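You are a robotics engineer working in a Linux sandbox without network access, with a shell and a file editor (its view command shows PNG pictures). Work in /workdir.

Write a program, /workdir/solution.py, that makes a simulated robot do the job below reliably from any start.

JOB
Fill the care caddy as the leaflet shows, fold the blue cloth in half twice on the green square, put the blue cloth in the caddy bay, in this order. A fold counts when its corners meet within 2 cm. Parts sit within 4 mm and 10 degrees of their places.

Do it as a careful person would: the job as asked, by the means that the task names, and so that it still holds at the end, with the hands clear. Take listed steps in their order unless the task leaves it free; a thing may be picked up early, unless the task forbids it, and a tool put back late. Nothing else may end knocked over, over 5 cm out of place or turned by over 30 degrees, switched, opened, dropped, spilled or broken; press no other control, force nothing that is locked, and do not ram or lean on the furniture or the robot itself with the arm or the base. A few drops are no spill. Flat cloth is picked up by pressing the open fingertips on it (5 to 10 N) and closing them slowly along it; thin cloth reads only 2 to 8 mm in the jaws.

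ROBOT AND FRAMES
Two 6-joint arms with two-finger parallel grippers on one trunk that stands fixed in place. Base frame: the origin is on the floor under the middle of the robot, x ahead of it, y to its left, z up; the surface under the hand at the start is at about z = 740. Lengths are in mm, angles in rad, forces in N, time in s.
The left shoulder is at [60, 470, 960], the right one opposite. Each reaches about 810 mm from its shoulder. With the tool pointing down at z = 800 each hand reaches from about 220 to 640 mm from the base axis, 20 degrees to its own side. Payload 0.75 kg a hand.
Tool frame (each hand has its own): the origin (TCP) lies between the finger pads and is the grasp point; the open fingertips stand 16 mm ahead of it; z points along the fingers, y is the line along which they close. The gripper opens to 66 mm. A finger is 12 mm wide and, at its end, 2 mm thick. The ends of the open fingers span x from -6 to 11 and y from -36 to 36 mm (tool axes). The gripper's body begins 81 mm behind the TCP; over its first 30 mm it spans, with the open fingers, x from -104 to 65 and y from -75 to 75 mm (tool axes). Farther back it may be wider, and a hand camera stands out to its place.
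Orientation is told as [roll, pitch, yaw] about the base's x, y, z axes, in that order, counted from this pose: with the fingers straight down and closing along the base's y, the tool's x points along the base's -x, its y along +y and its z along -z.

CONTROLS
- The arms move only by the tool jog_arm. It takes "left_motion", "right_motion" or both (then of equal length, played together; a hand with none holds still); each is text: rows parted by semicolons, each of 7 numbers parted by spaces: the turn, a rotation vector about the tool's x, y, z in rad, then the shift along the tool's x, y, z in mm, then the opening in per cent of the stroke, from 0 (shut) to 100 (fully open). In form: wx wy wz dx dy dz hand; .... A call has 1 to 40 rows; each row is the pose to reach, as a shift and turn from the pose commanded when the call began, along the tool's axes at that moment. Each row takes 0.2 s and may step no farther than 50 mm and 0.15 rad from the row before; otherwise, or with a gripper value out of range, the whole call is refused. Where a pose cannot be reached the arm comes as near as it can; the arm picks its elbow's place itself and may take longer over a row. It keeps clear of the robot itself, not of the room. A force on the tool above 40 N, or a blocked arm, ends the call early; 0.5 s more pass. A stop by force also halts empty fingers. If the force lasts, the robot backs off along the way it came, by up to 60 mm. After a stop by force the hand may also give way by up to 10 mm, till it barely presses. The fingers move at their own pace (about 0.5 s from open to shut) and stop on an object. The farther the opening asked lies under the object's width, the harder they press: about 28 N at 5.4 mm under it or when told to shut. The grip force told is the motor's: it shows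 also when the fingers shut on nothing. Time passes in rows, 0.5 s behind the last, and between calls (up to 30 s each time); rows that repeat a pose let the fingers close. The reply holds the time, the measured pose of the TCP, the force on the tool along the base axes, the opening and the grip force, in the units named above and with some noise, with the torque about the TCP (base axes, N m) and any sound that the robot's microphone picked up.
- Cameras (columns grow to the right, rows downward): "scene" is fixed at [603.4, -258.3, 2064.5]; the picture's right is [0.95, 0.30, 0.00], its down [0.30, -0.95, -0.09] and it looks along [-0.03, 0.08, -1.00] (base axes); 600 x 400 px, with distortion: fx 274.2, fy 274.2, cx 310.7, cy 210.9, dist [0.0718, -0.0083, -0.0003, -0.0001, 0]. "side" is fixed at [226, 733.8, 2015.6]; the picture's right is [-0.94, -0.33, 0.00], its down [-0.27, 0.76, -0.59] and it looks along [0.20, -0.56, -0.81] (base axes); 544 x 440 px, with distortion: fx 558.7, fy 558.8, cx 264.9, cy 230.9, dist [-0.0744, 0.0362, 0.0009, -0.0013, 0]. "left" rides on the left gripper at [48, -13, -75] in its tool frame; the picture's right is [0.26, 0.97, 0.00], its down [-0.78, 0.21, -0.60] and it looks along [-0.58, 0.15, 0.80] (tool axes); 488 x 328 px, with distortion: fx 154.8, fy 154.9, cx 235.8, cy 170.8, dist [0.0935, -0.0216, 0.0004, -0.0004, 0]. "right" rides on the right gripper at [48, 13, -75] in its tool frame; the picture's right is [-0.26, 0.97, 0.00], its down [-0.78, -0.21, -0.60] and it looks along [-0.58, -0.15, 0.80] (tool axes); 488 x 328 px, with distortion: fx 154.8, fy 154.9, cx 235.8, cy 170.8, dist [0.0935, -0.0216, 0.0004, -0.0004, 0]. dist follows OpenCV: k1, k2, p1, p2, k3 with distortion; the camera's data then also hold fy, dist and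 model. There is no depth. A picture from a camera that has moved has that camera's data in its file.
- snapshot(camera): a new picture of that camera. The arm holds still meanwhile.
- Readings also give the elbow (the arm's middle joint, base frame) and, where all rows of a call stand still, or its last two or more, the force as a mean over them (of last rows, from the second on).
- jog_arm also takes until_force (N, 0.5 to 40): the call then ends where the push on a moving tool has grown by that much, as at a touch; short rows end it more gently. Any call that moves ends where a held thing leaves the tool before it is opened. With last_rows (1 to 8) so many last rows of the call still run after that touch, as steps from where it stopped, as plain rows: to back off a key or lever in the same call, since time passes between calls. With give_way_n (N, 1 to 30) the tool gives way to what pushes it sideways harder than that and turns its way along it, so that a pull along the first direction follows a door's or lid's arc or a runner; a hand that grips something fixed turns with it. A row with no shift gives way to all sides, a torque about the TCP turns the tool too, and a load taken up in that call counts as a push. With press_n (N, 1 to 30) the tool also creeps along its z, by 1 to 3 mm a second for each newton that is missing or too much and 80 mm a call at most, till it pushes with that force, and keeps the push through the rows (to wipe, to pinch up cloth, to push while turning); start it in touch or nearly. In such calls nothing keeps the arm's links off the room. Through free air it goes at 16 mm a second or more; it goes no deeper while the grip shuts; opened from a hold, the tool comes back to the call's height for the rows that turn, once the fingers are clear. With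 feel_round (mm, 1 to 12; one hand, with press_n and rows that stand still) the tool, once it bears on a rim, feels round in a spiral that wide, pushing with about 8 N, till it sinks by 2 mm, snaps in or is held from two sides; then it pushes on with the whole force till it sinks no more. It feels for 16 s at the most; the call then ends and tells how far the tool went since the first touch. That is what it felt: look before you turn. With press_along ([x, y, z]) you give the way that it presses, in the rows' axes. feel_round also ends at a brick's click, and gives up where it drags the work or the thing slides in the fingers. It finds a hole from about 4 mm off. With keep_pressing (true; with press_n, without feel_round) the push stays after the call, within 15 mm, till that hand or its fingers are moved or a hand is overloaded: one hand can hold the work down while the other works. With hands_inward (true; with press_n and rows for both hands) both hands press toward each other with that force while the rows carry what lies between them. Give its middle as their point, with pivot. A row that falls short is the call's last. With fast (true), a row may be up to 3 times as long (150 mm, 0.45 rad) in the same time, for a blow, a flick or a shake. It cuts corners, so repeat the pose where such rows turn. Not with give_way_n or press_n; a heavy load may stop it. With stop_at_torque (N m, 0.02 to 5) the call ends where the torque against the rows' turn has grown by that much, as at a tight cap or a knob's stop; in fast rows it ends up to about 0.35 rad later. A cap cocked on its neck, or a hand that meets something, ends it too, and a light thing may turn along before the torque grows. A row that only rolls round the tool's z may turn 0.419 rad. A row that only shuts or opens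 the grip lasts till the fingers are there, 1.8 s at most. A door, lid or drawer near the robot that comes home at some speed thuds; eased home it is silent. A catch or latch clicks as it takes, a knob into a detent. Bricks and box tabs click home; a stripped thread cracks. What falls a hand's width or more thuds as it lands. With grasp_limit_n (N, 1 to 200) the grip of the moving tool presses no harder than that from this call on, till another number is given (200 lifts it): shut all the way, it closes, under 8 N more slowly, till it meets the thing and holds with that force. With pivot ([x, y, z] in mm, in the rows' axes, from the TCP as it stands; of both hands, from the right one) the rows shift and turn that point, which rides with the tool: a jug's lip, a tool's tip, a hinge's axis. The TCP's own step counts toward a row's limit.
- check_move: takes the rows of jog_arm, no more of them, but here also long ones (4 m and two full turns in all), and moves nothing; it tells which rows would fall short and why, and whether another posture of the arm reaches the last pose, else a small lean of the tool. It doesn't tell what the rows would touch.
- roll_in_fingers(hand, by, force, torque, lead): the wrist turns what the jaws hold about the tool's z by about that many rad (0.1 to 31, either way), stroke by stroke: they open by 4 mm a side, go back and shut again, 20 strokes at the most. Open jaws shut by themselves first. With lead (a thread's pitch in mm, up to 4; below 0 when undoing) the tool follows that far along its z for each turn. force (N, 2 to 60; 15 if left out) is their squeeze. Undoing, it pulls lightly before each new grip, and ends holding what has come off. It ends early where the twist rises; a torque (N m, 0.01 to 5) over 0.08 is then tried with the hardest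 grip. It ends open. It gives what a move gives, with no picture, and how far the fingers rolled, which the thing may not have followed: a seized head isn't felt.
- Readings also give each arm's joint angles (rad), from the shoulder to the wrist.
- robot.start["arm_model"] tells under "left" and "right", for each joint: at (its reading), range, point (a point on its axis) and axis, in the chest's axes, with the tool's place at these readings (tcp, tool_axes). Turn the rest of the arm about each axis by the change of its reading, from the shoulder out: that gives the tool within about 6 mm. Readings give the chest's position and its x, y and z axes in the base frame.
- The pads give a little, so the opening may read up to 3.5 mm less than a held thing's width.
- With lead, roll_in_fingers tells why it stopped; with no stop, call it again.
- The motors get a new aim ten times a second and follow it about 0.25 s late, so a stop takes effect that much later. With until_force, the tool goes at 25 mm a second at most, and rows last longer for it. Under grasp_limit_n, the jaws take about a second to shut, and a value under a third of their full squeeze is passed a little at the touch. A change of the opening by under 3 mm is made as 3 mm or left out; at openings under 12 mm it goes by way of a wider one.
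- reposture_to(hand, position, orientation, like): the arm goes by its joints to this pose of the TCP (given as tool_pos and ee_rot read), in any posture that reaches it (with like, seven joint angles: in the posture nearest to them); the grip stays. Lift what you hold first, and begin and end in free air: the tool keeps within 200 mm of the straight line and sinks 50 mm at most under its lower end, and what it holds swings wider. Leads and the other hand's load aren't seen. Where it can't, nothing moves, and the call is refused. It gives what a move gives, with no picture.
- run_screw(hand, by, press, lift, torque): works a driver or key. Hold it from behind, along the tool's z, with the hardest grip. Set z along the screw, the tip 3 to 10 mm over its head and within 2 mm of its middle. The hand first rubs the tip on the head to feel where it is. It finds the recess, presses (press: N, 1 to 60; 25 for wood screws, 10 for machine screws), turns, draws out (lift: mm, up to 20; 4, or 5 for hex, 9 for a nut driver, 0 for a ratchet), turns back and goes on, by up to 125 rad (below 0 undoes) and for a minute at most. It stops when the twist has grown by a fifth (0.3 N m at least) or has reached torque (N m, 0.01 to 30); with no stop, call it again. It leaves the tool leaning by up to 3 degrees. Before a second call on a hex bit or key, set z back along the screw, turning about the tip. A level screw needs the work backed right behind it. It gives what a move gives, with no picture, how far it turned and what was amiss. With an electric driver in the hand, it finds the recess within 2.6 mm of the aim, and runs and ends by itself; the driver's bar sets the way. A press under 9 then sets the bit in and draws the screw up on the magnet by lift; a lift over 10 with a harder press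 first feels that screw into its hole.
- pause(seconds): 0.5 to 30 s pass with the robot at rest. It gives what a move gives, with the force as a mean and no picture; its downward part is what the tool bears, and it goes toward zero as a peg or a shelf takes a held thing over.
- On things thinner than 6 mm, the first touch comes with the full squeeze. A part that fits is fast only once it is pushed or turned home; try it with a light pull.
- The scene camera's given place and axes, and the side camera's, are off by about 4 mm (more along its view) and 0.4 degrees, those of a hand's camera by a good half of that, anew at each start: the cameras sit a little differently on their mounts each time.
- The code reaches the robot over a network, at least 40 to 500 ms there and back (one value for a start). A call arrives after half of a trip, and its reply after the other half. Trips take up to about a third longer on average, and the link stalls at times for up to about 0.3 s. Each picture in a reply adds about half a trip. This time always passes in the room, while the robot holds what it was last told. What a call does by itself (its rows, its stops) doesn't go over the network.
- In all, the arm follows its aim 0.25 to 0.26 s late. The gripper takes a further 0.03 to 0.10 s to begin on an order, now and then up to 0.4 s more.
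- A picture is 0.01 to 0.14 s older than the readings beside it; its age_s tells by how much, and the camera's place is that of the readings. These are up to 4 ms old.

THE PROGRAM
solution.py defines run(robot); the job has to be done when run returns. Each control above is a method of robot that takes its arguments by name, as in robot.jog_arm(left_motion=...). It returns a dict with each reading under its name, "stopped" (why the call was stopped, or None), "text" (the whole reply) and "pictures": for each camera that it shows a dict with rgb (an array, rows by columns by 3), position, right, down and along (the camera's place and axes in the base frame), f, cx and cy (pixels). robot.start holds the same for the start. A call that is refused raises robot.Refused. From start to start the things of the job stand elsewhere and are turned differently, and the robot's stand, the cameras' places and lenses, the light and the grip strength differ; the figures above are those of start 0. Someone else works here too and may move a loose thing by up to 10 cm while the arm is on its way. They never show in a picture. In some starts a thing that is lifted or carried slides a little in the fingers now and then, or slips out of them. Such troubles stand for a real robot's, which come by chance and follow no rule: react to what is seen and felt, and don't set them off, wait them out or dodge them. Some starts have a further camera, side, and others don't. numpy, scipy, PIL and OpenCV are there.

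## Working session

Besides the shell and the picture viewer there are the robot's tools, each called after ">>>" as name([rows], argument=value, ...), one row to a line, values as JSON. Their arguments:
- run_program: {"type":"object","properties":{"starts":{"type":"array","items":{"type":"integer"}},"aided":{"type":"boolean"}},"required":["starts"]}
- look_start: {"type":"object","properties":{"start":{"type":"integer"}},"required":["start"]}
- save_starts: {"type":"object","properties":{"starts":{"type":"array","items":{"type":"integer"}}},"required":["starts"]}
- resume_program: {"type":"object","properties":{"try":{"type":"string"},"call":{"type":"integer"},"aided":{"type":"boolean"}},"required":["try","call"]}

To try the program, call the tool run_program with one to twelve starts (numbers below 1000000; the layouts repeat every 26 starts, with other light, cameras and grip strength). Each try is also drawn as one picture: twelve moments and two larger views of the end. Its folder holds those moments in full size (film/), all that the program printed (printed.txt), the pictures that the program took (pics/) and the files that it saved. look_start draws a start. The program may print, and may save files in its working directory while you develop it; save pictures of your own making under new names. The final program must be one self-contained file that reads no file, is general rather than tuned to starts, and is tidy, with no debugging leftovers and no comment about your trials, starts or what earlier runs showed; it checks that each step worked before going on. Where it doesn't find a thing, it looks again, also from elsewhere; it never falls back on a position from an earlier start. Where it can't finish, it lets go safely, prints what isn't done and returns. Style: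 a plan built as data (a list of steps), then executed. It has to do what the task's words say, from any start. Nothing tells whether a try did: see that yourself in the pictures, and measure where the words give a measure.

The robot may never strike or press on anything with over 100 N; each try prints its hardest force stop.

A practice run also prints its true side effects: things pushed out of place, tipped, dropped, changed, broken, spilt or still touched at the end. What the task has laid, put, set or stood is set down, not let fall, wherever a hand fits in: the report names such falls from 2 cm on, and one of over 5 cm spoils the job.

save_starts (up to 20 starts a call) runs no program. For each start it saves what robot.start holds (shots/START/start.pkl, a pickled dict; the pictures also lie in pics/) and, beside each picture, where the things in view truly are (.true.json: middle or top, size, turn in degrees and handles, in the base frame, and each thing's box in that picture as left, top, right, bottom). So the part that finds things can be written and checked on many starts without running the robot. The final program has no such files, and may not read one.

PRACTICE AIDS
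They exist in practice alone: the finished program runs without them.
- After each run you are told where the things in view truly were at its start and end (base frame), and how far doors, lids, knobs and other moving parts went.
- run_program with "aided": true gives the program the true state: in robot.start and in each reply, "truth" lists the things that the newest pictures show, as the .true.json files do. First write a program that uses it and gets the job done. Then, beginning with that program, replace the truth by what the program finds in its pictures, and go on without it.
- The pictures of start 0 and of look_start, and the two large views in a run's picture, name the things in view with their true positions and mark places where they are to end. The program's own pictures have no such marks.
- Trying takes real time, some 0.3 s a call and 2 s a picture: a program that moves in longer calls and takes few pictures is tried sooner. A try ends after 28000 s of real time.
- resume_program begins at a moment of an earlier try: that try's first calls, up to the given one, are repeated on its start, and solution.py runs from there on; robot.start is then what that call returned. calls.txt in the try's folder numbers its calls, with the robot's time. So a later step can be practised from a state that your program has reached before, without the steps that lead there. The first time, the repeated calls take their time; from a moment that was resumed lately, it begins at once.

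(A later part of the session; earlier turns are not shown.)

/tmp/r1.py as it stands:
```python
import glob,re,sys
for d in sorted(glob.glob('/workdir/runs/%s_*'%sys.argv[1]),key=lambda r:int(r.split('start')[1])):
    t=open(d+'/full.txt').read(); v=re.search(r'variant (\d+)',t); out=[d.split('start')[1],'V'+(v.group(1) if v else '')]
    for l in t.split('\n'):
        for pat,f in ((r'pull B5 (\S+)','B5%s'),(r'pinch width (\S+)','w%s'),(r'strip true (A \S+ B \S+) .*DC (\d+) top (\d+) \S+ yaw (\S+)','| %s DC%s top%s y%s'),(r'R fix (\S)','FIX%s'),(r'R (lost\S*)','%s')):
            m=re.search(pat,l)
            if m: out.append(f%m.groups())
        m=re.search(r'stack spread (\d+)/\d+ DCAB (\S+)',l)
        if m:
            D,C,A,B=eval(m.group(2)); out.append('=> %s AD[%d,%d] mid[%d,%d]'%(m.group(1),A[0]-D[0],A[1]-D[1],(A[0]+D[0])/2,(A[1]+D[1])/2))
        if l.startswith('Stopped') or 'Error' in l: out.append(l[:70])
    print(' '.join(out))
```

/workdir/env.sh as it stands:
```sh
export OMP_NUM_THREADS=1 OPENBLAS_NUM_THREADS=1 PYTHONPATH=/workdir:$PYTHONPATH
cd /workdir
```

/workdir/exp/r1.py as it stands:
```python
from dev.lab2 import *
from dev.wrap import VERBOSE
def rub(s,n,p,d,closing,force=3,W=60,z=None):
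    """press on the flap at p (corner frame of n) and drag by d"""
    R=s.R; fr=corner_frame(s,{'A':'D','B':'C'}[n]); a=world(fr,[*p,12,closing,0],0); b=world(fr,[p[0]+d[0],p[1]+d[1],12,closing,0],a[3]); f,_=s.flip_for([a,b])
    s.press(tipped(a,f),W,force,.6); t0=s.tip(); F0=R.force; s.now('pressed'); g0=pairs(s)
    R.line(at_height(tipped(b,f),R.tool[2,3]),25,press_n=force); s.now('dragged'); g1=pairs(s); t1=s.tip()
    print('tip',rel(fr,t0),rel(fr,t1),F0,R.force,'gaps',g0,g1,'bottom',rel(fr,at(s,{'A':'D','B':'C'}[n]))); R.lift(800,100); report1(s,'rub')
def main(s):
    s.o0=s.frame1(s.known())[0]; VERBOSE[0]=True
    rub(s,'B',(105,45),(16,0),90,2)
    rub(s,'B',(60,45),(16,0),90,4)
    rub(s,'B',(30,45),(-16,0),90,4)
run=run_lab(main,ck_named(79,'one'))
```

>>> run_program(starts=[1435,1437,1454,1447,1461,1463,1480,1473,1487,1489,1506,1499], aided=true)

```text
start 1435: the program ran to its end; ended at 245 s after 104 calls; force stops 0; side effects: none; picture: runs/127_start1435/film.png
truly, at the start (base frame, mm): grease tub middle [310.0, 216.0, 764.0], turned 100.0 degrees; oil bottle middle [394.0, -87.0, 785.0], turned 147.0 degrees; red nozzle brush middle [308.0, -87.0, 793.0], turned -75.0 degrees; yellow nozzle brush middle [391.0, -194.0, 793.0], turned -64.0 degrees; purple nozzle brush middle [361.0, 33.0, 793.0], turned -57.0 degrees; grease tub lid middle [294.0, 75.0, 746.0], turned 90.0 degrees; oil bottle cap middle [338.0, -228.0, 749.0], turned 133.0 degrees; blue cloth middle [576.0, -182.0, 741.0], its own corners [[425.0, -46.0, 751.0], [438.0, -324.0, 741.0], [720.0, -314.0, 741.0], [704.0, -33.0, 743.0]], 100% lying open; green square top [577.0, -565.0, 740.0], turned 90.0 degrees; caddy bay top [512.0, 50.0, 744.0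], turned 90.0 degrees; care caddy middle [512.0, 105.0, 750.0], turned -90.0 degrees
truly, at the end (base frame, mm): grease tub middle [310.0, 216.0, 764.0], turned 100.0 degrees; oil bottle middle [394.0, -87.0, 785.0], turned 147.0 degrees; red nozzle brush middle [308.0, -87.0, 793.0], turned -75.0 degrees; yellow nozzle brush middle [391.0, -194.0, 793.0], turned -64.0 degrees; purple nozzle brush middle [361.0, 33.0, 793.0], turned -57.0 degrees; grease tub lid middle [294.0, 75.0, 746.0], turned 90.0 degrees; oil bottle cap middle [338.0, -228.0, 749.0], turned 133.0 degrees; blue cloth middle [404.0, -533.0, 745.0], its own corners [[348.0, -596.0, 751.0], [341.0, -604.0, 741.0], [349.0, -602.0, 743.0], [355.0, -599.0, 756.0]], 28% lying open; green square top [577.0, -565.0, 740.0], turned 90.0 degrees; caddy bay top [512.0, 50.0, 744.0], turned 90.0 degrees; seal tin middle [472.0, 667.0, 750.0], turned -78.0 degrees; fuse carton middle [562.0, 663.0, 750.0], turned -96.0 degrees; white spares box right front ear middle [480.0, 770.0, 741.0], turned to -0.0 degrees (shut 90.0, open 0.0); filter cartridge middle [652.0, 668.0, 750.0], turned -90.0 degrees; care caddy middle [512.0, 105.0, 750.0], turned -90.0 degrees
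truly, parts that move: white spares box right front ear turns from 90 (shut) to 0 (open) degrees: -0 at the start, -0 to -0 on the way, -0 at the end

start 1437: the program ran to its end; ended at 258 s after 112 calls; force stops 0; side effects: none; picture: runs/127_start1437/film.png
truly, at the start (base frame, mm): grease tub middle [356.0, 228.0, 764.0], turned 39.0 degrees; oil bottle middle [407.0, 60.0, 785.0], turned 23.0 degrees; red nozzle brush middle [392.0, -102.0, 793.0], turned -92.0 degrees; yellow nozzle brush middle [427.0, -226.0, 793.0], turned -94.0 degrees; purple nozzle brush middle [388.0, -36.0, 793.0], turned -79.0 degrees; grease tub lid middle [385.0, 130.0, 746.0], turned -162.0 degrees; oil bottle cap middle [409.0, -152.0, 749.0], turned 113.0 degrees; blue cloth middle [618.0, -195.0, 741.0], its own corners [[468.0, -53.0, 741.0], [476.0, -334.0, 741.0], [759.0, -332.0, 741.0], [752.0, -51.0, 743.0]], 100% lying open; green square top [627.0, -565.0, 740.0], turned 90.0 degrees; caddy bay top [562.0, 50.0, 744.0], turned 90.0 degrees; care caddy middle [562.0, 105.0, 750.0], turned -90.0 degrees
truly, at the end (base frame, mm): grease tub middle [356.0, 228.0, 764.0], turned 39.0 degrees; oil bottle middle [407.0, 60.0, 785.0], turned 23.0 degrees; red nozzle brush middle [392.0, -102.0, 793.0], turned -92.0 degrees; yellow nozzle brush middle [427.0, -226.0, 793.0], turned -94.0 degrees; purple nozzle brush middle [388.0, -36.0, 793.0], turned -79.0 degrees; grease tub lid middle [385.0, 130.0, 746.0], turned -162.0 degrees; oil bottle cap middle [409.0, -152.0, 749.0], turned 113.0 degrees; blue cloth middle [413.0, -567.0, 749.0], its own corners [[357.0, -620.0, 750.0], [348.0, -635.0, 741.0], [348.0, -639.0, 743.0],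 [352.0, -623.0, 754.0]], 29% lying open; green square top [627.0, -565.0, 740.0], turned 90.0 degrees; caddy bay top [562.0, 50.0, 744.0], turned 90.0 degrees; seal tin middle [522.0, 667.0, 750.0], turned -78.0 degrees; fuse carton middle [612.0, 663.0, 750.0], turned -96.0 degrees; white spares box right front ear middle [530.0, 770.0, 741.0], turned to -0.0 degrees (shut 90.0, open 0.0)
truly, parts that move: white spares box right front ear turns from 90 (shut) to 0 (open) degrees: -0 at the start, -0 to -0 on the way, -0 at the end

start 1454: the program ran to its end; ended at 229 s after 101 calls; force stops 0; side effects: none; picture: runs/127_start1454/film.png
truly, at the start (base frame, mm): grease tub middle [373.0, 199.0, 764.0], turned 75.0 degrees; oil bottle middle [365.0, 24.0, 785.0], turned -178.0 degrees; red nozzle brush middle [331.0, -69.0, 793.0], turned -57.0 degrees; yellow nozzle brush middle [345.0, -159.0, 793.0], turned -97.0 degrees; purple nozzle brush middle [284.0, -88.0, 793.0], turned -58.0 degrees; grease tub lid middle [318.0, 100.0, 746.0], turned 104.0 degrees; oil bottle cap middle [329.0, -208.0, 749.0], turned 140.0 degrees; blue cloth middle [506.0, -219.0, 741.0], its own corners [[357.0, -76.0, 741.0], [363.0, -357.0, 741.0], [646.0, -356.0, 741.0], [641.0, -76.0, 743.0]], 100% lying open; green square top [577.0, -565.0, 740.0], turned 90.0 degrees; caddy bay top [512.0, 50.0, 744.0], turned 90.0 degrees; care caddy middle [512.0, 105.0, 750.0], turned -90.0 degrees; caddy leaflet middle [747.0, 32.0, 873.0], turned -91.0 degrees
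truly, at the end (base frame, mm): grease tub middle [373.0, 199.0, 764.0], turned 75.0 degrees; oil bottle middle [365.0, 24.0, 785.0], turned -178.0 degrees; red nozzle brush middle [331.0, -69.0, 793.0], turned -57.0 degrees; yellow nozzle brush middle [345.0, -159.0, 793.0], turned -97.0 degrees; purple nozzle brush middle [284.0, -88.0, 793.0], turned -58.0 degrees; grease tub lid middle [318.0, 100.0, 746.0], turned 104.0 degrees; oil bottle cap middle [329.0, -205.0, 749.0], turned 98.0 degrees; blue cloth middle [398.0, -523.0, 748.0], its own corners [[342.0, -582.0, 753.0], [336.0, -593.0, 741.0], [335.0, -591.0, 742.0], [341.0, -583.0, 760.0]], 27% lying open; green square top [577.0, -565.0, 740.0], turned 90.0 degrees; caddy bay top [512.0, 50.0, 744.0], turned 90.0 degrees; seal tin middle [472.0, 667.0, 750.0], turned -78.0 degrees; fuse carton middle [562.0, 663.0, 750.0], turned -96.0 degrees; white spares box right front ear middle [480.0, 770.0, 741.0], turned to -0.0 degrees (shut 90.0, open 0.0); filter cartridge middle [652.0, 668.0, 750.0], turned -90.0 degrees; care caddy middle [512.0, 105.0, 750.0], turned -90.0 degrees
truly, parts that move: white spares box right front ear turns from 90 (shut) to 0 (open) degrees: -0 at the start, -0 to -0 on the way, -0 at the end

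start 1447: the program ran to its end; ended at 178 s after 64 calls; force stops 0; side effects: none; picture: runs/127_start1447/film.png
truly, at the start (base frame, mm): grease tub middle [304.0, 247.0, 764.0], turned -153.0 degrees; oil bottle middle [340.0, 52.0, 785.0], turned 85.0 degrees; red nozzle brush middle [304.0, -119.0, 793.0], turned -68.0 degrees; yellow nozzle brush middle [351.0, -175.0, 793.0], turned -68.0 degrees; purple nozzle brush middle [365.0, -14.0, 793.0], turned -91.0 degrees; grease tub lid middle [341.0, 133.0, 746.0], turned -138.0 degrees; oil bottle cap middle [418.0, -79.0, 749.0], turned 69.0 degrees; blue cloth middle [518.0, -222.0, 741.0], its own corners [[335.0, -132.0, 741.0], [422.0, -394.0, 741.0], [692.0, -311.0, 741.0], [601.0, -47.0, 743.0]], 100% lying open; green square top [577.0, -565.0, 740.0], turned 90.0 degrees; caddy bay top [512.0, 50.0, 744.0], turned 90.0 degrees; care caddy middle [512.0, 105.0, 750.0], turned -90.0 degrees
truly, at the end (base frame, mm): grease tub middle [304.0, 247.0, 764.0], turned -153.0 degrees; oil bottle middle [340.0, 52.0, 785.0], turned 85.0 degrees; red nozzle brush middle [304.0, -119.0, 793.0], turned -68.0 degrees; yellow nozzle brush middle [351.0, -175.0, 793.0], turned -68.0 degrees; purple nozzle brush middle [365.0, -14.0, 793.0], turned -91.0 degrees; grease tub lid middle [341.0, 133.0, 746.0], turned -138.0 degrees; oil bottle cap middle [418.0, -79.0, 749.0], turned 69.0 degrees; blue cloth middle [476.0, -462.0, 741.0], its own corners [[330.0, -318.0, 741.0], [333.0, -598.0, 741.0], [616.0, -596.0, 741.0], [610.0, -321.0, 743.0]], 100% lying open; green square top [577.0, -565.0, 740.0], turned 90.0 degrees; caddy bay top [512.0, 50.0, 744.0], turned 90.0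 degrees; seal tin middle [472.0, 667.0, 750.0], turned -78.0 degrees; fuse carton middle [562.0, 663.0, 750.0], turned -96.0 degrees; care caddy middle [512.0, 105.0, 750.0], turned -90.0 degrees; filter cartridge middle [652.0, 668.0, 750.0], turned -90.0 degrees
truly, parts that move: white spares box right front ear turns from 90 (shut) to 0 (open) degrees: -0 at the start, -0 to -0 on the way, -0 at the end

start 1461: the program ran to its end; ended at 234 s after 105 calls; force stops 1, the hardest at 40 N; side effects: none; picture: runs/127_start1461/film.png
truly, at the start (base frame, mm): grease tub middle [309.0, 216.0, 764.0], turned 100.0 degrees; oil bottle middle [394.0, -87.0, 785.0], turned 147.0 degrees; red nozzle brush middle [308.0, -86.0, 793.0], turned -75.0 degrees; yellow nozzle brush middle [391.0, -194.0, 793.0], turned -64.0 degrees; purple nozzle brush middle [361.0, 33.0, 793.0], turned -57.0 degrees; grease tub lid middle [294.0, 75.0, 746.0], turned 90.0 degrees; oil bottle cap middle [338.0, -228.0, 749.0], turned 133.0 degrees; blue cloth middle [576.0, -181.0, 741.0], its own corners [[425.0, -46.0, 751.0], [438.0, -324.0, 741.0], [721.0, -313.0, 741.0], [704.0, -33.0, 743.0]], 100% lying open; green square top [577.0, -565.0, 740.0], turned 90.0 degrees; caddy bay top [512.0, 50.0, 744.0], turned 90.0 degrees; care caddy middle [512.0, 105.0, 750.0], turned -90.0 degrees
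truly, at the end (base frame, mm): grease tub middle [309.0, 216.0, 764.0], turned 100.0 degrees; oil bottle middle [394.0, -87.0, 785.0], turned 147.0 degrees; red nozzle brush middle [308.0, -86.0, 793.0], turned -75.0 degrees; yellow nozzle brush middle [391.0, -194.0, 793.0], turned -64.0 degrees; purple nozzle brush middle [361.0, 33.0, 793.0], turned -57.0 degrees; grease tub lid middle [294.0, 75.0, 746.0], turned 90.0 degrees; oil bottle cap middle [338.0, -228.0, 749.0], turned 133.0 degrees; blue cloth middle [409.0, -536.0, 747.0], its own corners [[332.0, -588.0, 745.0], [340.0, -586.0, 741.0], [340.0, -592.0, 742.0], [333.0, -595.0, 744.0]], 27% lying open; green square top [577.0, -565.0, 740.0], turned 90.0 degrees; caddy bay top [512.0, 50.0, 744.0], turned 90.0 degrees; fuse carton middle [562.0, 663.0, 750.0], turned -96.0 degrees; filter cartridge middle [652.0, 668.0, 750.0], turned -90.0 degrees; care caddy middle [512.0, 105.0, 750.0], turned -90.0 degrees
truly, parts that move: white spares box right front ear turns from 90 (shut) to 0 (open) degrees: -0 at the start, -0 to -0 on the way, -0 at the end

start 1463: the program ran to its end; ended at 287 s after 137 calls; force stops 0; side effects: none; picture: runs/127_start1463/film.png
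truly, at the start (base frame, mm): grease tub middle [356.0, 228.0, 764.0], turned 39.0 degrees; oil bottle middle [407.0, 60.0, 785.0], turned 23.0 degrees; red nozzle brush middle [392.0, -102.0, 793.0], turned -92.0 degrees; yellow nozzle brush middle [427.0, -226.0, 793.0], turned -94.0 degrees; purple nozzle brush middle [388.0, -36.0, 793.0], turned -79.0 degrees; grease tub lid middle [385.0, 130.0, 746.0], turned -162.0 degrees; oil bottle cap middle [409.0, -152.0, 749.0], turned 113.0 degrees; blue cloth middle [618.0, -195.0, 741.0], its own corners [[468.0, -53.0, 741.0], [476.0, -334.0, 741.0], [759.0, -332.0, 741.0], [752.0, -51.0, 743.0]], 100% lying open; green square top [627.0, -565.0, 740.0], turned 90.0 degrees; caddy bay top [562.0, 50.0, 744.0], turned 90.0 degrees; care caddy middle [562.0, 105.0, 750.0], turned -90.0 degrees
truly, at the end (base frame, mm): grease tub middle [356.0, 228.0, 764.0], turned 39.0 degrees; oil bottle middle [407.0, 60.0, 785.0], turned 23.0 degrees; red nozzle brush middle [392.0, -102.0, 793.0], turned -92.0 degrees; yellow nozzle brush middle [427.0, -226.0, 793.0], turned -94.0 degrees; purple nozzle brush middle [388.0, -36.0, 793.0], turned -79.0 degrees; grease tub lid middle [385.0, 130.0, 746.0], turned -162.0 degrees; oil bottle cap middle [409.0, -152.0, 749.0], turned 113.0 degrees; blue cloth middle [424.0, -550.0, 749.0], its own corners [[336.0, -579.0, 753.0], [369.0, -621.0, 741.0], [347.0, -597.0, 741.0], [353.0, -611.0, 770.0]], 28% lying open; green square top [627.0, -565.0, 740.0], turned 90.0 degrees; caddy bay top [562.0, 50.0, 744.0], turned 90.0 degrees; seal tin middle [522.0, 667.0, 750.0], turned -78.0 degrees; fuse carton middle [612.0, 663.0, 750.0], turned -96.0 degrees; white spares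 box right front ear middle [530.0, 770.0, 741.0], turned to -0.0 degrees (shut 90.0, open 0.0)
truly, parts that move: white spares box right front ear turns from 90 (shut) to 0 (open) degrees: -0 at the start, -0 to -0 on the way, -0 at the end

start 1480: the program ran to its end; ended at 250 s after 99 calls; force stops 0; side effects: none; picture: runs/127_start1480/film.png
truly, at the start (base frame, mm): grease tub middle [373.0, 199.0, 764.0], turned 75.0 degrees; oil bottle middle [365.0, 24.0, 785.0], turned -178.0 degrees; red nozzle brush middle [331.0, -69.0, 793.0], turned -57.0 degrees; yellow nozzle brush middle [345.0, -159.0, 793.0], turned -97.0 degrees; purple nozzle brush middle [284.0, -88.0, 793.0], turned -58.0 degrees; grease tub lid middle [318.0, 100.0, 746.0], turned 104.0 degrees; oil bottle cap middle [329.0, -208.0, 749.0], turned 140.0 degrees; blue cloth middle [506.0, -219.0, 741.0], its own corners [[357.0, -76.0, 741.0], [363.0, -357.0, 741.0], [646.0, -356.0, 741.0], [641.0, -76.0, 743.0]], 100% lying open; green square top [577.0, -565.0, 740.0], turned 90.0 degrees; caddy bay top [512.0, 50.0, 744.0], turned 90.0 degrees; care caddy middle [512.0, 105.0, 750.0], turned -90.0 degrees
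truly, at the end (base frame, mm): grease tub middle [373.0, 199.0, 764.0], turned 75.0 degrees; oil bottle middle [365.0, 24.0, 785.0], turned -178.0 degrees; red nozzle brush middle [331.0, -69.0, 793.0], turned -57.0 degrees; yellow nozzle brush middle [345.0, -159.0, 793.0], turned -97.0 degrees; purple nozzle brush middle [284.0, -88.0, 793.0], turned -58.0 degrees; grease tub lid middle [318.0, 100.0, 746.0], turned 104.0 degrees; oil bottle cap middle [329.0, -208.0, 749.0], turned 106.0 degrees; blue cloth middle [399.0, -530.0, 749.0], its own corners [[345.0, -592.0, 747.0], [337.0, -592.0, 741.0], [339.0, -594.0, 742.0], [339.0, -589.0, 758.0]], 27% lying open; green square top [577.0, -565.0, 740.0], turned 90.0 degrees; caddy bay top [512.0, 50.0, 744.0], turned 90.0 degrees; fuse carton middle [562.0, 663.0, 750.0], turned -96.0 degrees; filter cartridge middle [652.0, 668.0, 750.0], turned -90.0 degrees; care caddy middle [512.0, 105.0, 750.0], turned -90.0 degrees
truly, parts that move: white spares box right front ear turns from 90 (shut) to 0 (open) degrees: -0 at the start, -0 to -0 on the way, -0 at the end

start 1473: the program ran to its end; ended at 172 s after 65 calls; force stops 0; side effects: none; picture: runs/127_start1473/film.png
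truly, at the start (base frame, mm): grease tub middle [304.0, 247.0, 764.0], turned -153.0 degrees; oil bottle middle [340.0, 52.0, 785.0], turned 85.0 degrees; red nozzle brush middle [304.0, -119.0, 793.0], turned -68.0 degrees; yellow nozzle brush middle [351.0, -175.0, 793.0], turned -68.0 degrees; purple nozzle brush middle [365.0, -14.0, 793.0], turned -91.0 degrees; grease tub lid middle [341.0, 133.0, 746.0], turned -138.0 degrees; oil bottle cap middle [418.0, -79.0, 749.0], turned 69.0 degrees; blue cloth middle [518.0, -222.0, 741.0], its own corners [[335.0, -132.0, 741.0], [422.0, -394.0, 741.0], [692.0, -311.0, 741.0], [601.0, -47.0, 743.0]], 100% lying open; green square top [577.0, -565.0, 740.0], turned 90.0 degrees; caddy bay top [512.0, 50.0, 744.0], turned 90.0 degrees; care caddy middle [512.0, 105.0, 750.0], turned -90.0 degrees
truly, at the end (base frame, mm): grease tub middle [304.0, 247.0, 764.0], turned -153.0 degrees; oil bottle middle [340.0, 52.0, 785.0], turned 85.0 degrees; red nozzle brush middle [304.0, -119.0, 793.0], turned -68.0 degrees; yellow nozzle brush middle [351.0, -175.0, 793.0], turned -68.0 degrees; purple nozzle brush middle [365.0, -14.0, 793.0], turned -91.0 degrees; grease tub lid middle [341.0, 133.0, 746.0], turned -138.0 degrees; oil bottle cap middle [418.0, -79.0, 749.0], turned 69.0 degrees; blue cloth middle [474.0, -467.0, 741.0], its own corners [[327.0, -324.0, 741.0], [332.0, -604.0, 741.0], [615.0, -600.0, 741.0], [606.0, -325.0, 743.0]], 100% lying open; green square top [577.0, -565.0, 740.0], turned 90.0 degrees; caddy bay top [512.0, 50.0, 744.0], turned 90.0 degrees; seal tin middle [472.0, 667.0, 750.0], turned -78.0 degrees; fuse carton middle [562.0, 663.0, 750.0], turned -96.0 degrees; white spares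 box right front ear middle [480.0, 770.0, 741.0], turned to -0.0 degrees (shut 90.0, open 0.0); care caddy middle [512.0, 105.0, 750.0], turned -90.0 degrees; filter cartridge middle [652.0, 668.0, 750.0], turned -90.0 degrees
truly, parts that move: white spares box right front ear turns from 90 (shut) to 0 (open) degrees: -0 at the start, -0 to -0 on the way, -0 at the end

start 1487: the program ran to its end; ended at 258 s after 104 calls; force stops 0; side effects: none; picture: runs/127_start1487/film.png
truly, at the start (base frame, mm): grease tub middle [310.0, 216.0, 764.0], turned 100.0 degrees; oil bottle middle [394.0, -87.0, 785.0], turned 147.0 degrees; red nozzle brush middle [308.0, -87.0, 793.0], turned -75.0 degrees; yellow nozzle brush middle [391.0, -194.0, 793.0], turned -64.0 degrees; purple nozzle brush middle [361.0, 33.0, 793.0], turned -57.0 degrees; grease tub lid middle [294.0, 75.0, 746.0], turned 90.0 degrees; oil bottle cap middle [338.0, -228.0, 749.0], turned 133.0 degrees; blue cloth middle [576.0, -182.0, 741.0], its own corners [[425.0, -46.0, 751.0], [438.0, -324.0, 741.0], [720.0, -314.0, 741.0], [704.0, -33.0, 743.0]], 100% lying open; green square top [577.0, -565.0, 740.0], turned 90.0 degrees; caddy bay top [512.0, 50.0, 744.0], turned 90.0 degrees; care caddy middle [512.0, 105.0, 750.0], turned -90.0 degrees
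truly, at the end (base frame, mm): grease tub middle [310.0, 216.0, 764.0], turned 100.0 degrees; oil bottle middle [394.0, -87.0, 785.0], turned 147.0 degrees; red nozzle brush middle [308.0, -87.0, 793.0], turned -75.0 degrees; yellow nozzle brush middle [391.0, -194.0, 793.0], turned -64.0 degrees; purple nozzle brush middle [361.0, 33.0, 793.0], turned -57.0 degrees; grease tub lid middle [294.0, 75.0, 746.0], turned 90.0 degrees; oil bottle cap middle [338.0, -228.0, 749.0], turned 133.0 degrees; blue cloth middle [410.0, -522.0, 746.0], its own corners [[350.0, -580.0, 754.0], [347.0, -591.0, 741.0], [351.0, -588.0, 743.0], [358.0, -587.0, 755.0]], 28% lying open; green square top [577.0, -565.0, 740.0], turned 90.0 degrees; caddy bay top [512.0, 50.0, 744.0], turned 90.0 degrees; seal tin middle [472.0, 667.0, 750.0], turned -78.0 degrees; fuse carton middle [562.0, 663.0, 750.0], turned -96.0 degrees; filter cartridge middle [652.0, 668.0, 750.0], turned -90.0 degrees; care caddy middle [512.0, 105.0, 750.0], turned -90.0 degrees
truly, parts that move: white spares box right front ear turns from 90 (shut) to 0 (open) degrees: -0 at the start, -0 to -0 on the way, -0 at the end

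start 1489: the program ran to its end; ended at 292 s after 127 calls; force stops 0; side effects: none; picture: runs/127_start1489/film.png
truly, at the start (base frame, mm): grease tub middle [356.0, 228.0, 764.0], turned 39.0 degrees; oil bottle middle [407.0, 60.0, 785.0], turned 23.0 degrees; red nozzle brush middle [392.0, -102.0, 793.0], turned -92.0 degrees; yellow nozzle brush middle [427.0, -226.0, 793.0], turned -94.0 degrees; purple nozzle brush middle [388.0, -36.0, 793.0], turned -79.0 degrees; grease tub lid middle [385.0, 130.0, 746.0], turned -162.0 degrees; oil bottle cap middle [409.0, -152.0, 749.0], turned 113.0 degrees; blue cloth middle [618.0, -195.0, 741.0], its own corners [[468.0, -53.0, 741.0], [476.0, -334.0, 741.0], [759.0, -332.0, 741.0], [752.0, -51.0, 743.0]], 100% lying open; green square top [627.0, -565.0, 740.0], turned 90.0 degrees; caddy bay top [562.0, 50.0, 744.0], turned 90.0 degrees; care caddy middle [562.0, 105.0, 750.0], turned -90.0 degrees
truly, at the end (base frame, mm): grease tub middle [356.0, 228.0, 764.0], turned 39.0 degrees; oil bottle middle [407.0, 60.0, 785.0], turned 23.0 degrees; red nozzle brush middle [392.0, -102.0, 793.0], turned -92.0 degrees; yellow nozzle brush middle [427.0, -226.0, 793.0], turned -94.0 degrees; purple nozzle brush middle [388.0, -36.0, 793.0], turned -79.0 degrees; grease tub lid middle [385.0, 130.0, 746.0], turned -162.0 degrees; oil bottle cap middle [409.0, -152.0, 749.0], turned 113.0 degrees; blue cloth middle [455.0, -553.0, 745.0], its own corners [[388.0, -616.0, 745.0], [395.0, -623.0, 741.0], [405.0, -619.0, 743.0], [406.0, -620.0, 755.0]], 28% lying open; green square top [627.0, -565.0, 740.0], turned 90.0 degrees; caddy bay top [562.0, 50.0, 744.0], turned 90.0 degrees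; seal tin middle [522.0, 667.0, 750.0], turned -78.0 degrees; fuse carton middle [612.0, 663.0, 750.0], turned -96.0 degrees; white spares box right front ear middle [530.0, 770.0, 741.0], turned to -0.0 degrees (shut 90.0, open 0.0)
truly, parts that move: white spares box right front ear turns from 90 (shut) to 0 (open) degrees: -0 at the start, -0 to -0 on the way, -0 at the end

start 1506: the program ran to its end; ended at 221 s after 100 calls; force stops 0; side effects: none; picture: runs/127_start1506/film.png
truly, at the start (base frame, mm): grease tub middle [373.0, 199.0, 764.0], turned 75.0 degrees; oil bottle middle [365.0, 24.0, 785.0], turned -178.0 degrees; red nozzle brush middle [331.0, -69.0, 793.0], turned -57.0 degrees; yellow nozzle brush middle [345.0, -159.0, 793.0], turned -97.0 degrees; purple nozzle brush middle [284.0, -88.0, 793.0], turned -58.0 degrees; grease tub lid middle [318.0, 100.0, 746.0], turned 104.0 degrees; oil bottle cap middle [329.0, -208.0, 749.0], turned 140.0 degrees; blue cloth middle [506.0, -219.0, 741.0], its own corners [[357.0, -76.0, 741.0], [363.0, -357.0, 741.0], [646.0, -356.0, 741.0], [641.0, -76.0, 743.0]], 100% lying open; green square top [577.0, -565.0, 740.0], turned 90.0 degrees; caddy bay top [512.0, 50.0, 744.0], turned 90.0 degrees; care caddy middle [512.0, 105.0, 750.0], turned -90.0 degrees
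truly, at the end (base frame, mm): grease tub middle [373.0, 199.0, 764.0], turned 75.0 degrees; oil bottle middle [365.0, 24.0, 785.0], turned -178.0 degrees; red nozzle brush middle [331.0, -69.0, 793.0], turned -57.0 degrees; yellow nozzle brush middle [345.0, -159.0, 793.0], turned -97.0 degrees; purple nozzle brush middle [284.0, -88.0, 793.0], turned -58.0 degrees; grease tub lid middle [318.0, 100.0, 746.0], turned 104.0 degrees; oil bottle cap middle [329.0, -208.0, 749.0], turned -78.0 degrees; blue cloth middle [392.0, -531.0, 749.0], its own corners [[332.0, -588.0, 753.0], [336.0, -598.0, 741.0], [327.0, -597.0, 742.0], [328.0, -602.0, 749.0]], 28% lying open; green square top [577.0, -565.0, 740.0], turned 90.0 degrees; caddy bay top [512.0, 50.0, 744.0], turned 90.0 degrees; seal tin middle [472.0, 667.0, 750.0], turned -78.0 degrees; fuse carton middle [562.0, 663.0, 750.0], turned -96.0 degrees; white spares box right front ear middle [480.0, 770.0, 741.0], turned to -0.0 degrees (shut 90.0, open 0.0); filter cartridge middle [652.0, 668.0, 750.0], turned -90.0 degrees; care caddy middle [512.0, 105.0, 750.0], turned -90.0 degrees
truly, parts that move: white spares box right front ear turns from 90 (shut) to 0 (open) degrees: -0 at the start, -0 to -0 on the way, -0 at the end

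start 1499: the program ran to its end; ended at 185 s after 66 calls; force stops 0; side effects: none; picture: runs/127_start1499/film.png
truly, at the start (base frame, mm): grease tub middle [304.0, 247.0, 764.0], turned -153.0 degrees; oil bottle middle [340.0, 52.0, 785.0], turned 85.0 degrees; red nozzle brush middle [304.0, -119.0, 793.0], turned -68.0 degrees; yellow nozzle brush middle [351.0, -175.0, 793.0], turned -68.0 degrees; purple nozzle brush middle [365.0, -14.0, 793.0], turned -91.0 degrees; grease tub lid middle [341.0, 133.0, 746.0], turned -138.0 degrees; oil bottle cap middle [418.0, -79.0, 749.0], turned 69.0 degrees; blue cloth middle [518.0, -222.0, 741.0], its own corners [[335.0, -132.0, 741.0], [422.0, -394.0, 741.0], [692.0, -311.0, 741.0], [601.0, -47.0, 743.0]], 100% lying open; green square top [577.0, -565.0, 740.0], turned 90.0 degrees; caddy bay top [512.0, 50.0, 744.0], turned 90.0 degrees; care caddy middle [512.0, 105.0, 750.0], turned -90.0 degrees
truly, at the end (base frame, mm): grease tub middle [304.0, 247.0, 764.0], turned -153.0 degrees; oil bottle middle [340.0, 52.0, 785.0], turned 85.0 degrees; red nozzle brush middle [304.0, -119.0, 793.0], turned -68.0 degrees; yellow nozzle brush middle [351.0, -175.0, 793.0], turned -68.0 degrees; purple nozzle brush middle [365.0, -14.0, 793.0], turned -91.0 degrees; grease tub lid middle [341.0, 133.0, 746.0], turned -138.0 degrees; oil bottle cap middle [418.0, -79.0, 749.0], turned 69.0 degrees; blue cloth middle [478.0, -463.0, 741.0], its own corners [[332.0, -318.0, 741.0], [334.0, -598.0, 741.0], [617.0, -598.0, 741.0], [611.0, -322.0, 743.0]], 100% lying open; green square top [577.0, -565.0, 740.0], turned 90.0 degrees; caddy bay top [512.0, 50.0, 744.0], turned 90.0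 degrees; seal tin middle [472.0, 667.0, 750.0], turned -78.0 degrees; fuse carton middle [562.0, 663.0, 750.0], turned -96.0 degrees; white spares box right front ear middle [480.0, 770.0, 741.0], turned to -0.0 degrees (shut 90.0, open 0.0); care caddy middle [512.0, 105.0, 750.0], turned -90.0 degrees; filter cartridge middle [652.0, 668.0, 750.0], turned -90.0 degrees
truly, parts that move: white spares box right front ear turns from 90 (shut) to 0 (open) degrees: -0 at the start, -0 to -0 on the way, -0 at the end
```

```bash
cd /workdir; . env.sh; python /tmp/r1.py 127; grep -h "R notch\|R open\|   \[\|Error\|Trouble" runs/127_start{1447,1473,1499}/full.txt | cut -c1-150
```

```text
1435 V w1.9 B5[8,2,3]d147 | A [17,1] B [8,1] DC281 top17 y5 w2.6 => 15 AD[7,-3] mid[6,5]
1437 V w2.0 B5[0,-12,9]d133 B5[0,-2,5]m136 | A [17,11] B [0,-3] DC281 top38 y-1 w4.1 => 21 AD[-5,-3] mid[6,15]
1447 V
1454 V w2.1 B5[-2,-15,12]d131 B5[-1,-12,15]m132 B5[-1,7,8]m138 | A [18,6] B [-2,5] DC282 top30 y1 w3.5 => 13 AD[0,-1] mid[6,9]
1461 V w2.0 B5[1,-15,11]d132 B5[1,-6,8]m134 | A [20,8] B [0,-2] DC280 top33 y-2 w2.7 => 11 AD[1,-7] mid[-7,-2]
1463 V w1.8 B5[-14,-10,16]d131 B5[-13,-8,21]m131 B5[-12,-8,23]m131 B5[-22,25,10]m131 | A [47,2] B [-23,25] DC282 top37 y-0 | A [54,1] B [-22,24] DC281 top35 y-0 w5.3 => 53 AD[17,-32] mid[-13,14]
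1473 V
1480 V w1.7 B5[2,4,3]d144 | A [2,8] B [2,1] DC282 top19 y3 w3.4 => 8 AD[-6,3] mid[4,2]
1487 V w1.4 B5[5,6,3]d144 | A [19,-1] B [4,5] DC282 top17 y4 w2.9 => 12 AD[8,-8] mid[5,6]
1489 V w1.6 B5[10,4,3]d149 | A [23,3] B [10,4] DC281 top18 y10 | A [22,3] B [11,4] DC281 top18 y10 w2.2 => 18 AD[18,-4] mid[-3,3]
1499 V
1506 V w1.8 B5[-6,-13,13]d131 B5[-9,3,11]m131 | A [17,0] B [-10,3] DC280 top40 y2 w2.9 => 15 AD[-4,-14] mid[-2,3]
  R open err [[14,3],[1,3],[16,1],[2,1]] top 9.0
  R notch [ 650.9 -255.1  741. ]
  R open err [[11,-1],[1,3],[9,0],[2,1]] top 8.0
  R open err [[12,-2],[2,3],[16,1],[0,-1]] top 6.0
  R open err [[14,4],[0,4],[15,3],[1,2]] top 9.0
  R notch [ 650.6 -252.4  741. ]
  R open err [[11,-1],[0,3],[11,2],[0,2]] top 8.0
  R open err [[9,-4],[1,2],[2,0],[7,2]] top 6.0
  R open err [[13,3],[0,2],[16,0],[0,1]] top 9.0
  R notch [ 648.9 -254.6  741. ]
  R open err [[9,-3],[0,2],[11,-1],[0,0]] top 6.0
  R open err [[10,-4],[1,1],[15,-1],[-1,-2]] top 5.0
```

```bash
cd /workdir && ls && wc -l src/* && cat build.py
```

```text
__pycache__
build.py
dev
env.sh
exp
lib.py
model16.pkl
model2.pkl
mont.py
old
pics
runs
shots
sim
solution.py
src
start0
summ.py
t.py
t1.log
v
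    25 src/00_head.py
    97 src/10_geometry.py
   231 src/20_arm.py
    70 src/25_gripper.py
   195 src/30_picture.py
   262 src/40_calibration.py
   191 src/50_parts.py
   123 src/55_bench.py
   139 src/60_handling.py
   204 src/65_filling.py
   226 src/70_cloth_sight.py
   176 src/75_cloth_moves.py
   319 src/80_folding.py
    83 src/90_plan.py
  2341 total
"""build.py [exp.py]: write lib.py (all of src); solution.py is the clean program, or a dev runner if an experiment is given."""
import sys,glob
src=''.join(open(f).read() for f in sorted(glob.glob('/workdir/src/*.py'))).rstrip()+'\n'
open('/workdir/lib.py','w').write(src)
if len(sys.argv)>1:
    src="import sys\nsys.path.insert(0,'/workdir')\nfrom lib import *\nfrom dev.wrap import *\n"+open(sys.argv[1]).read()+'\n\nrun=recorded(run)\n'
open('/workdir/solution.py','w').write(src)
```

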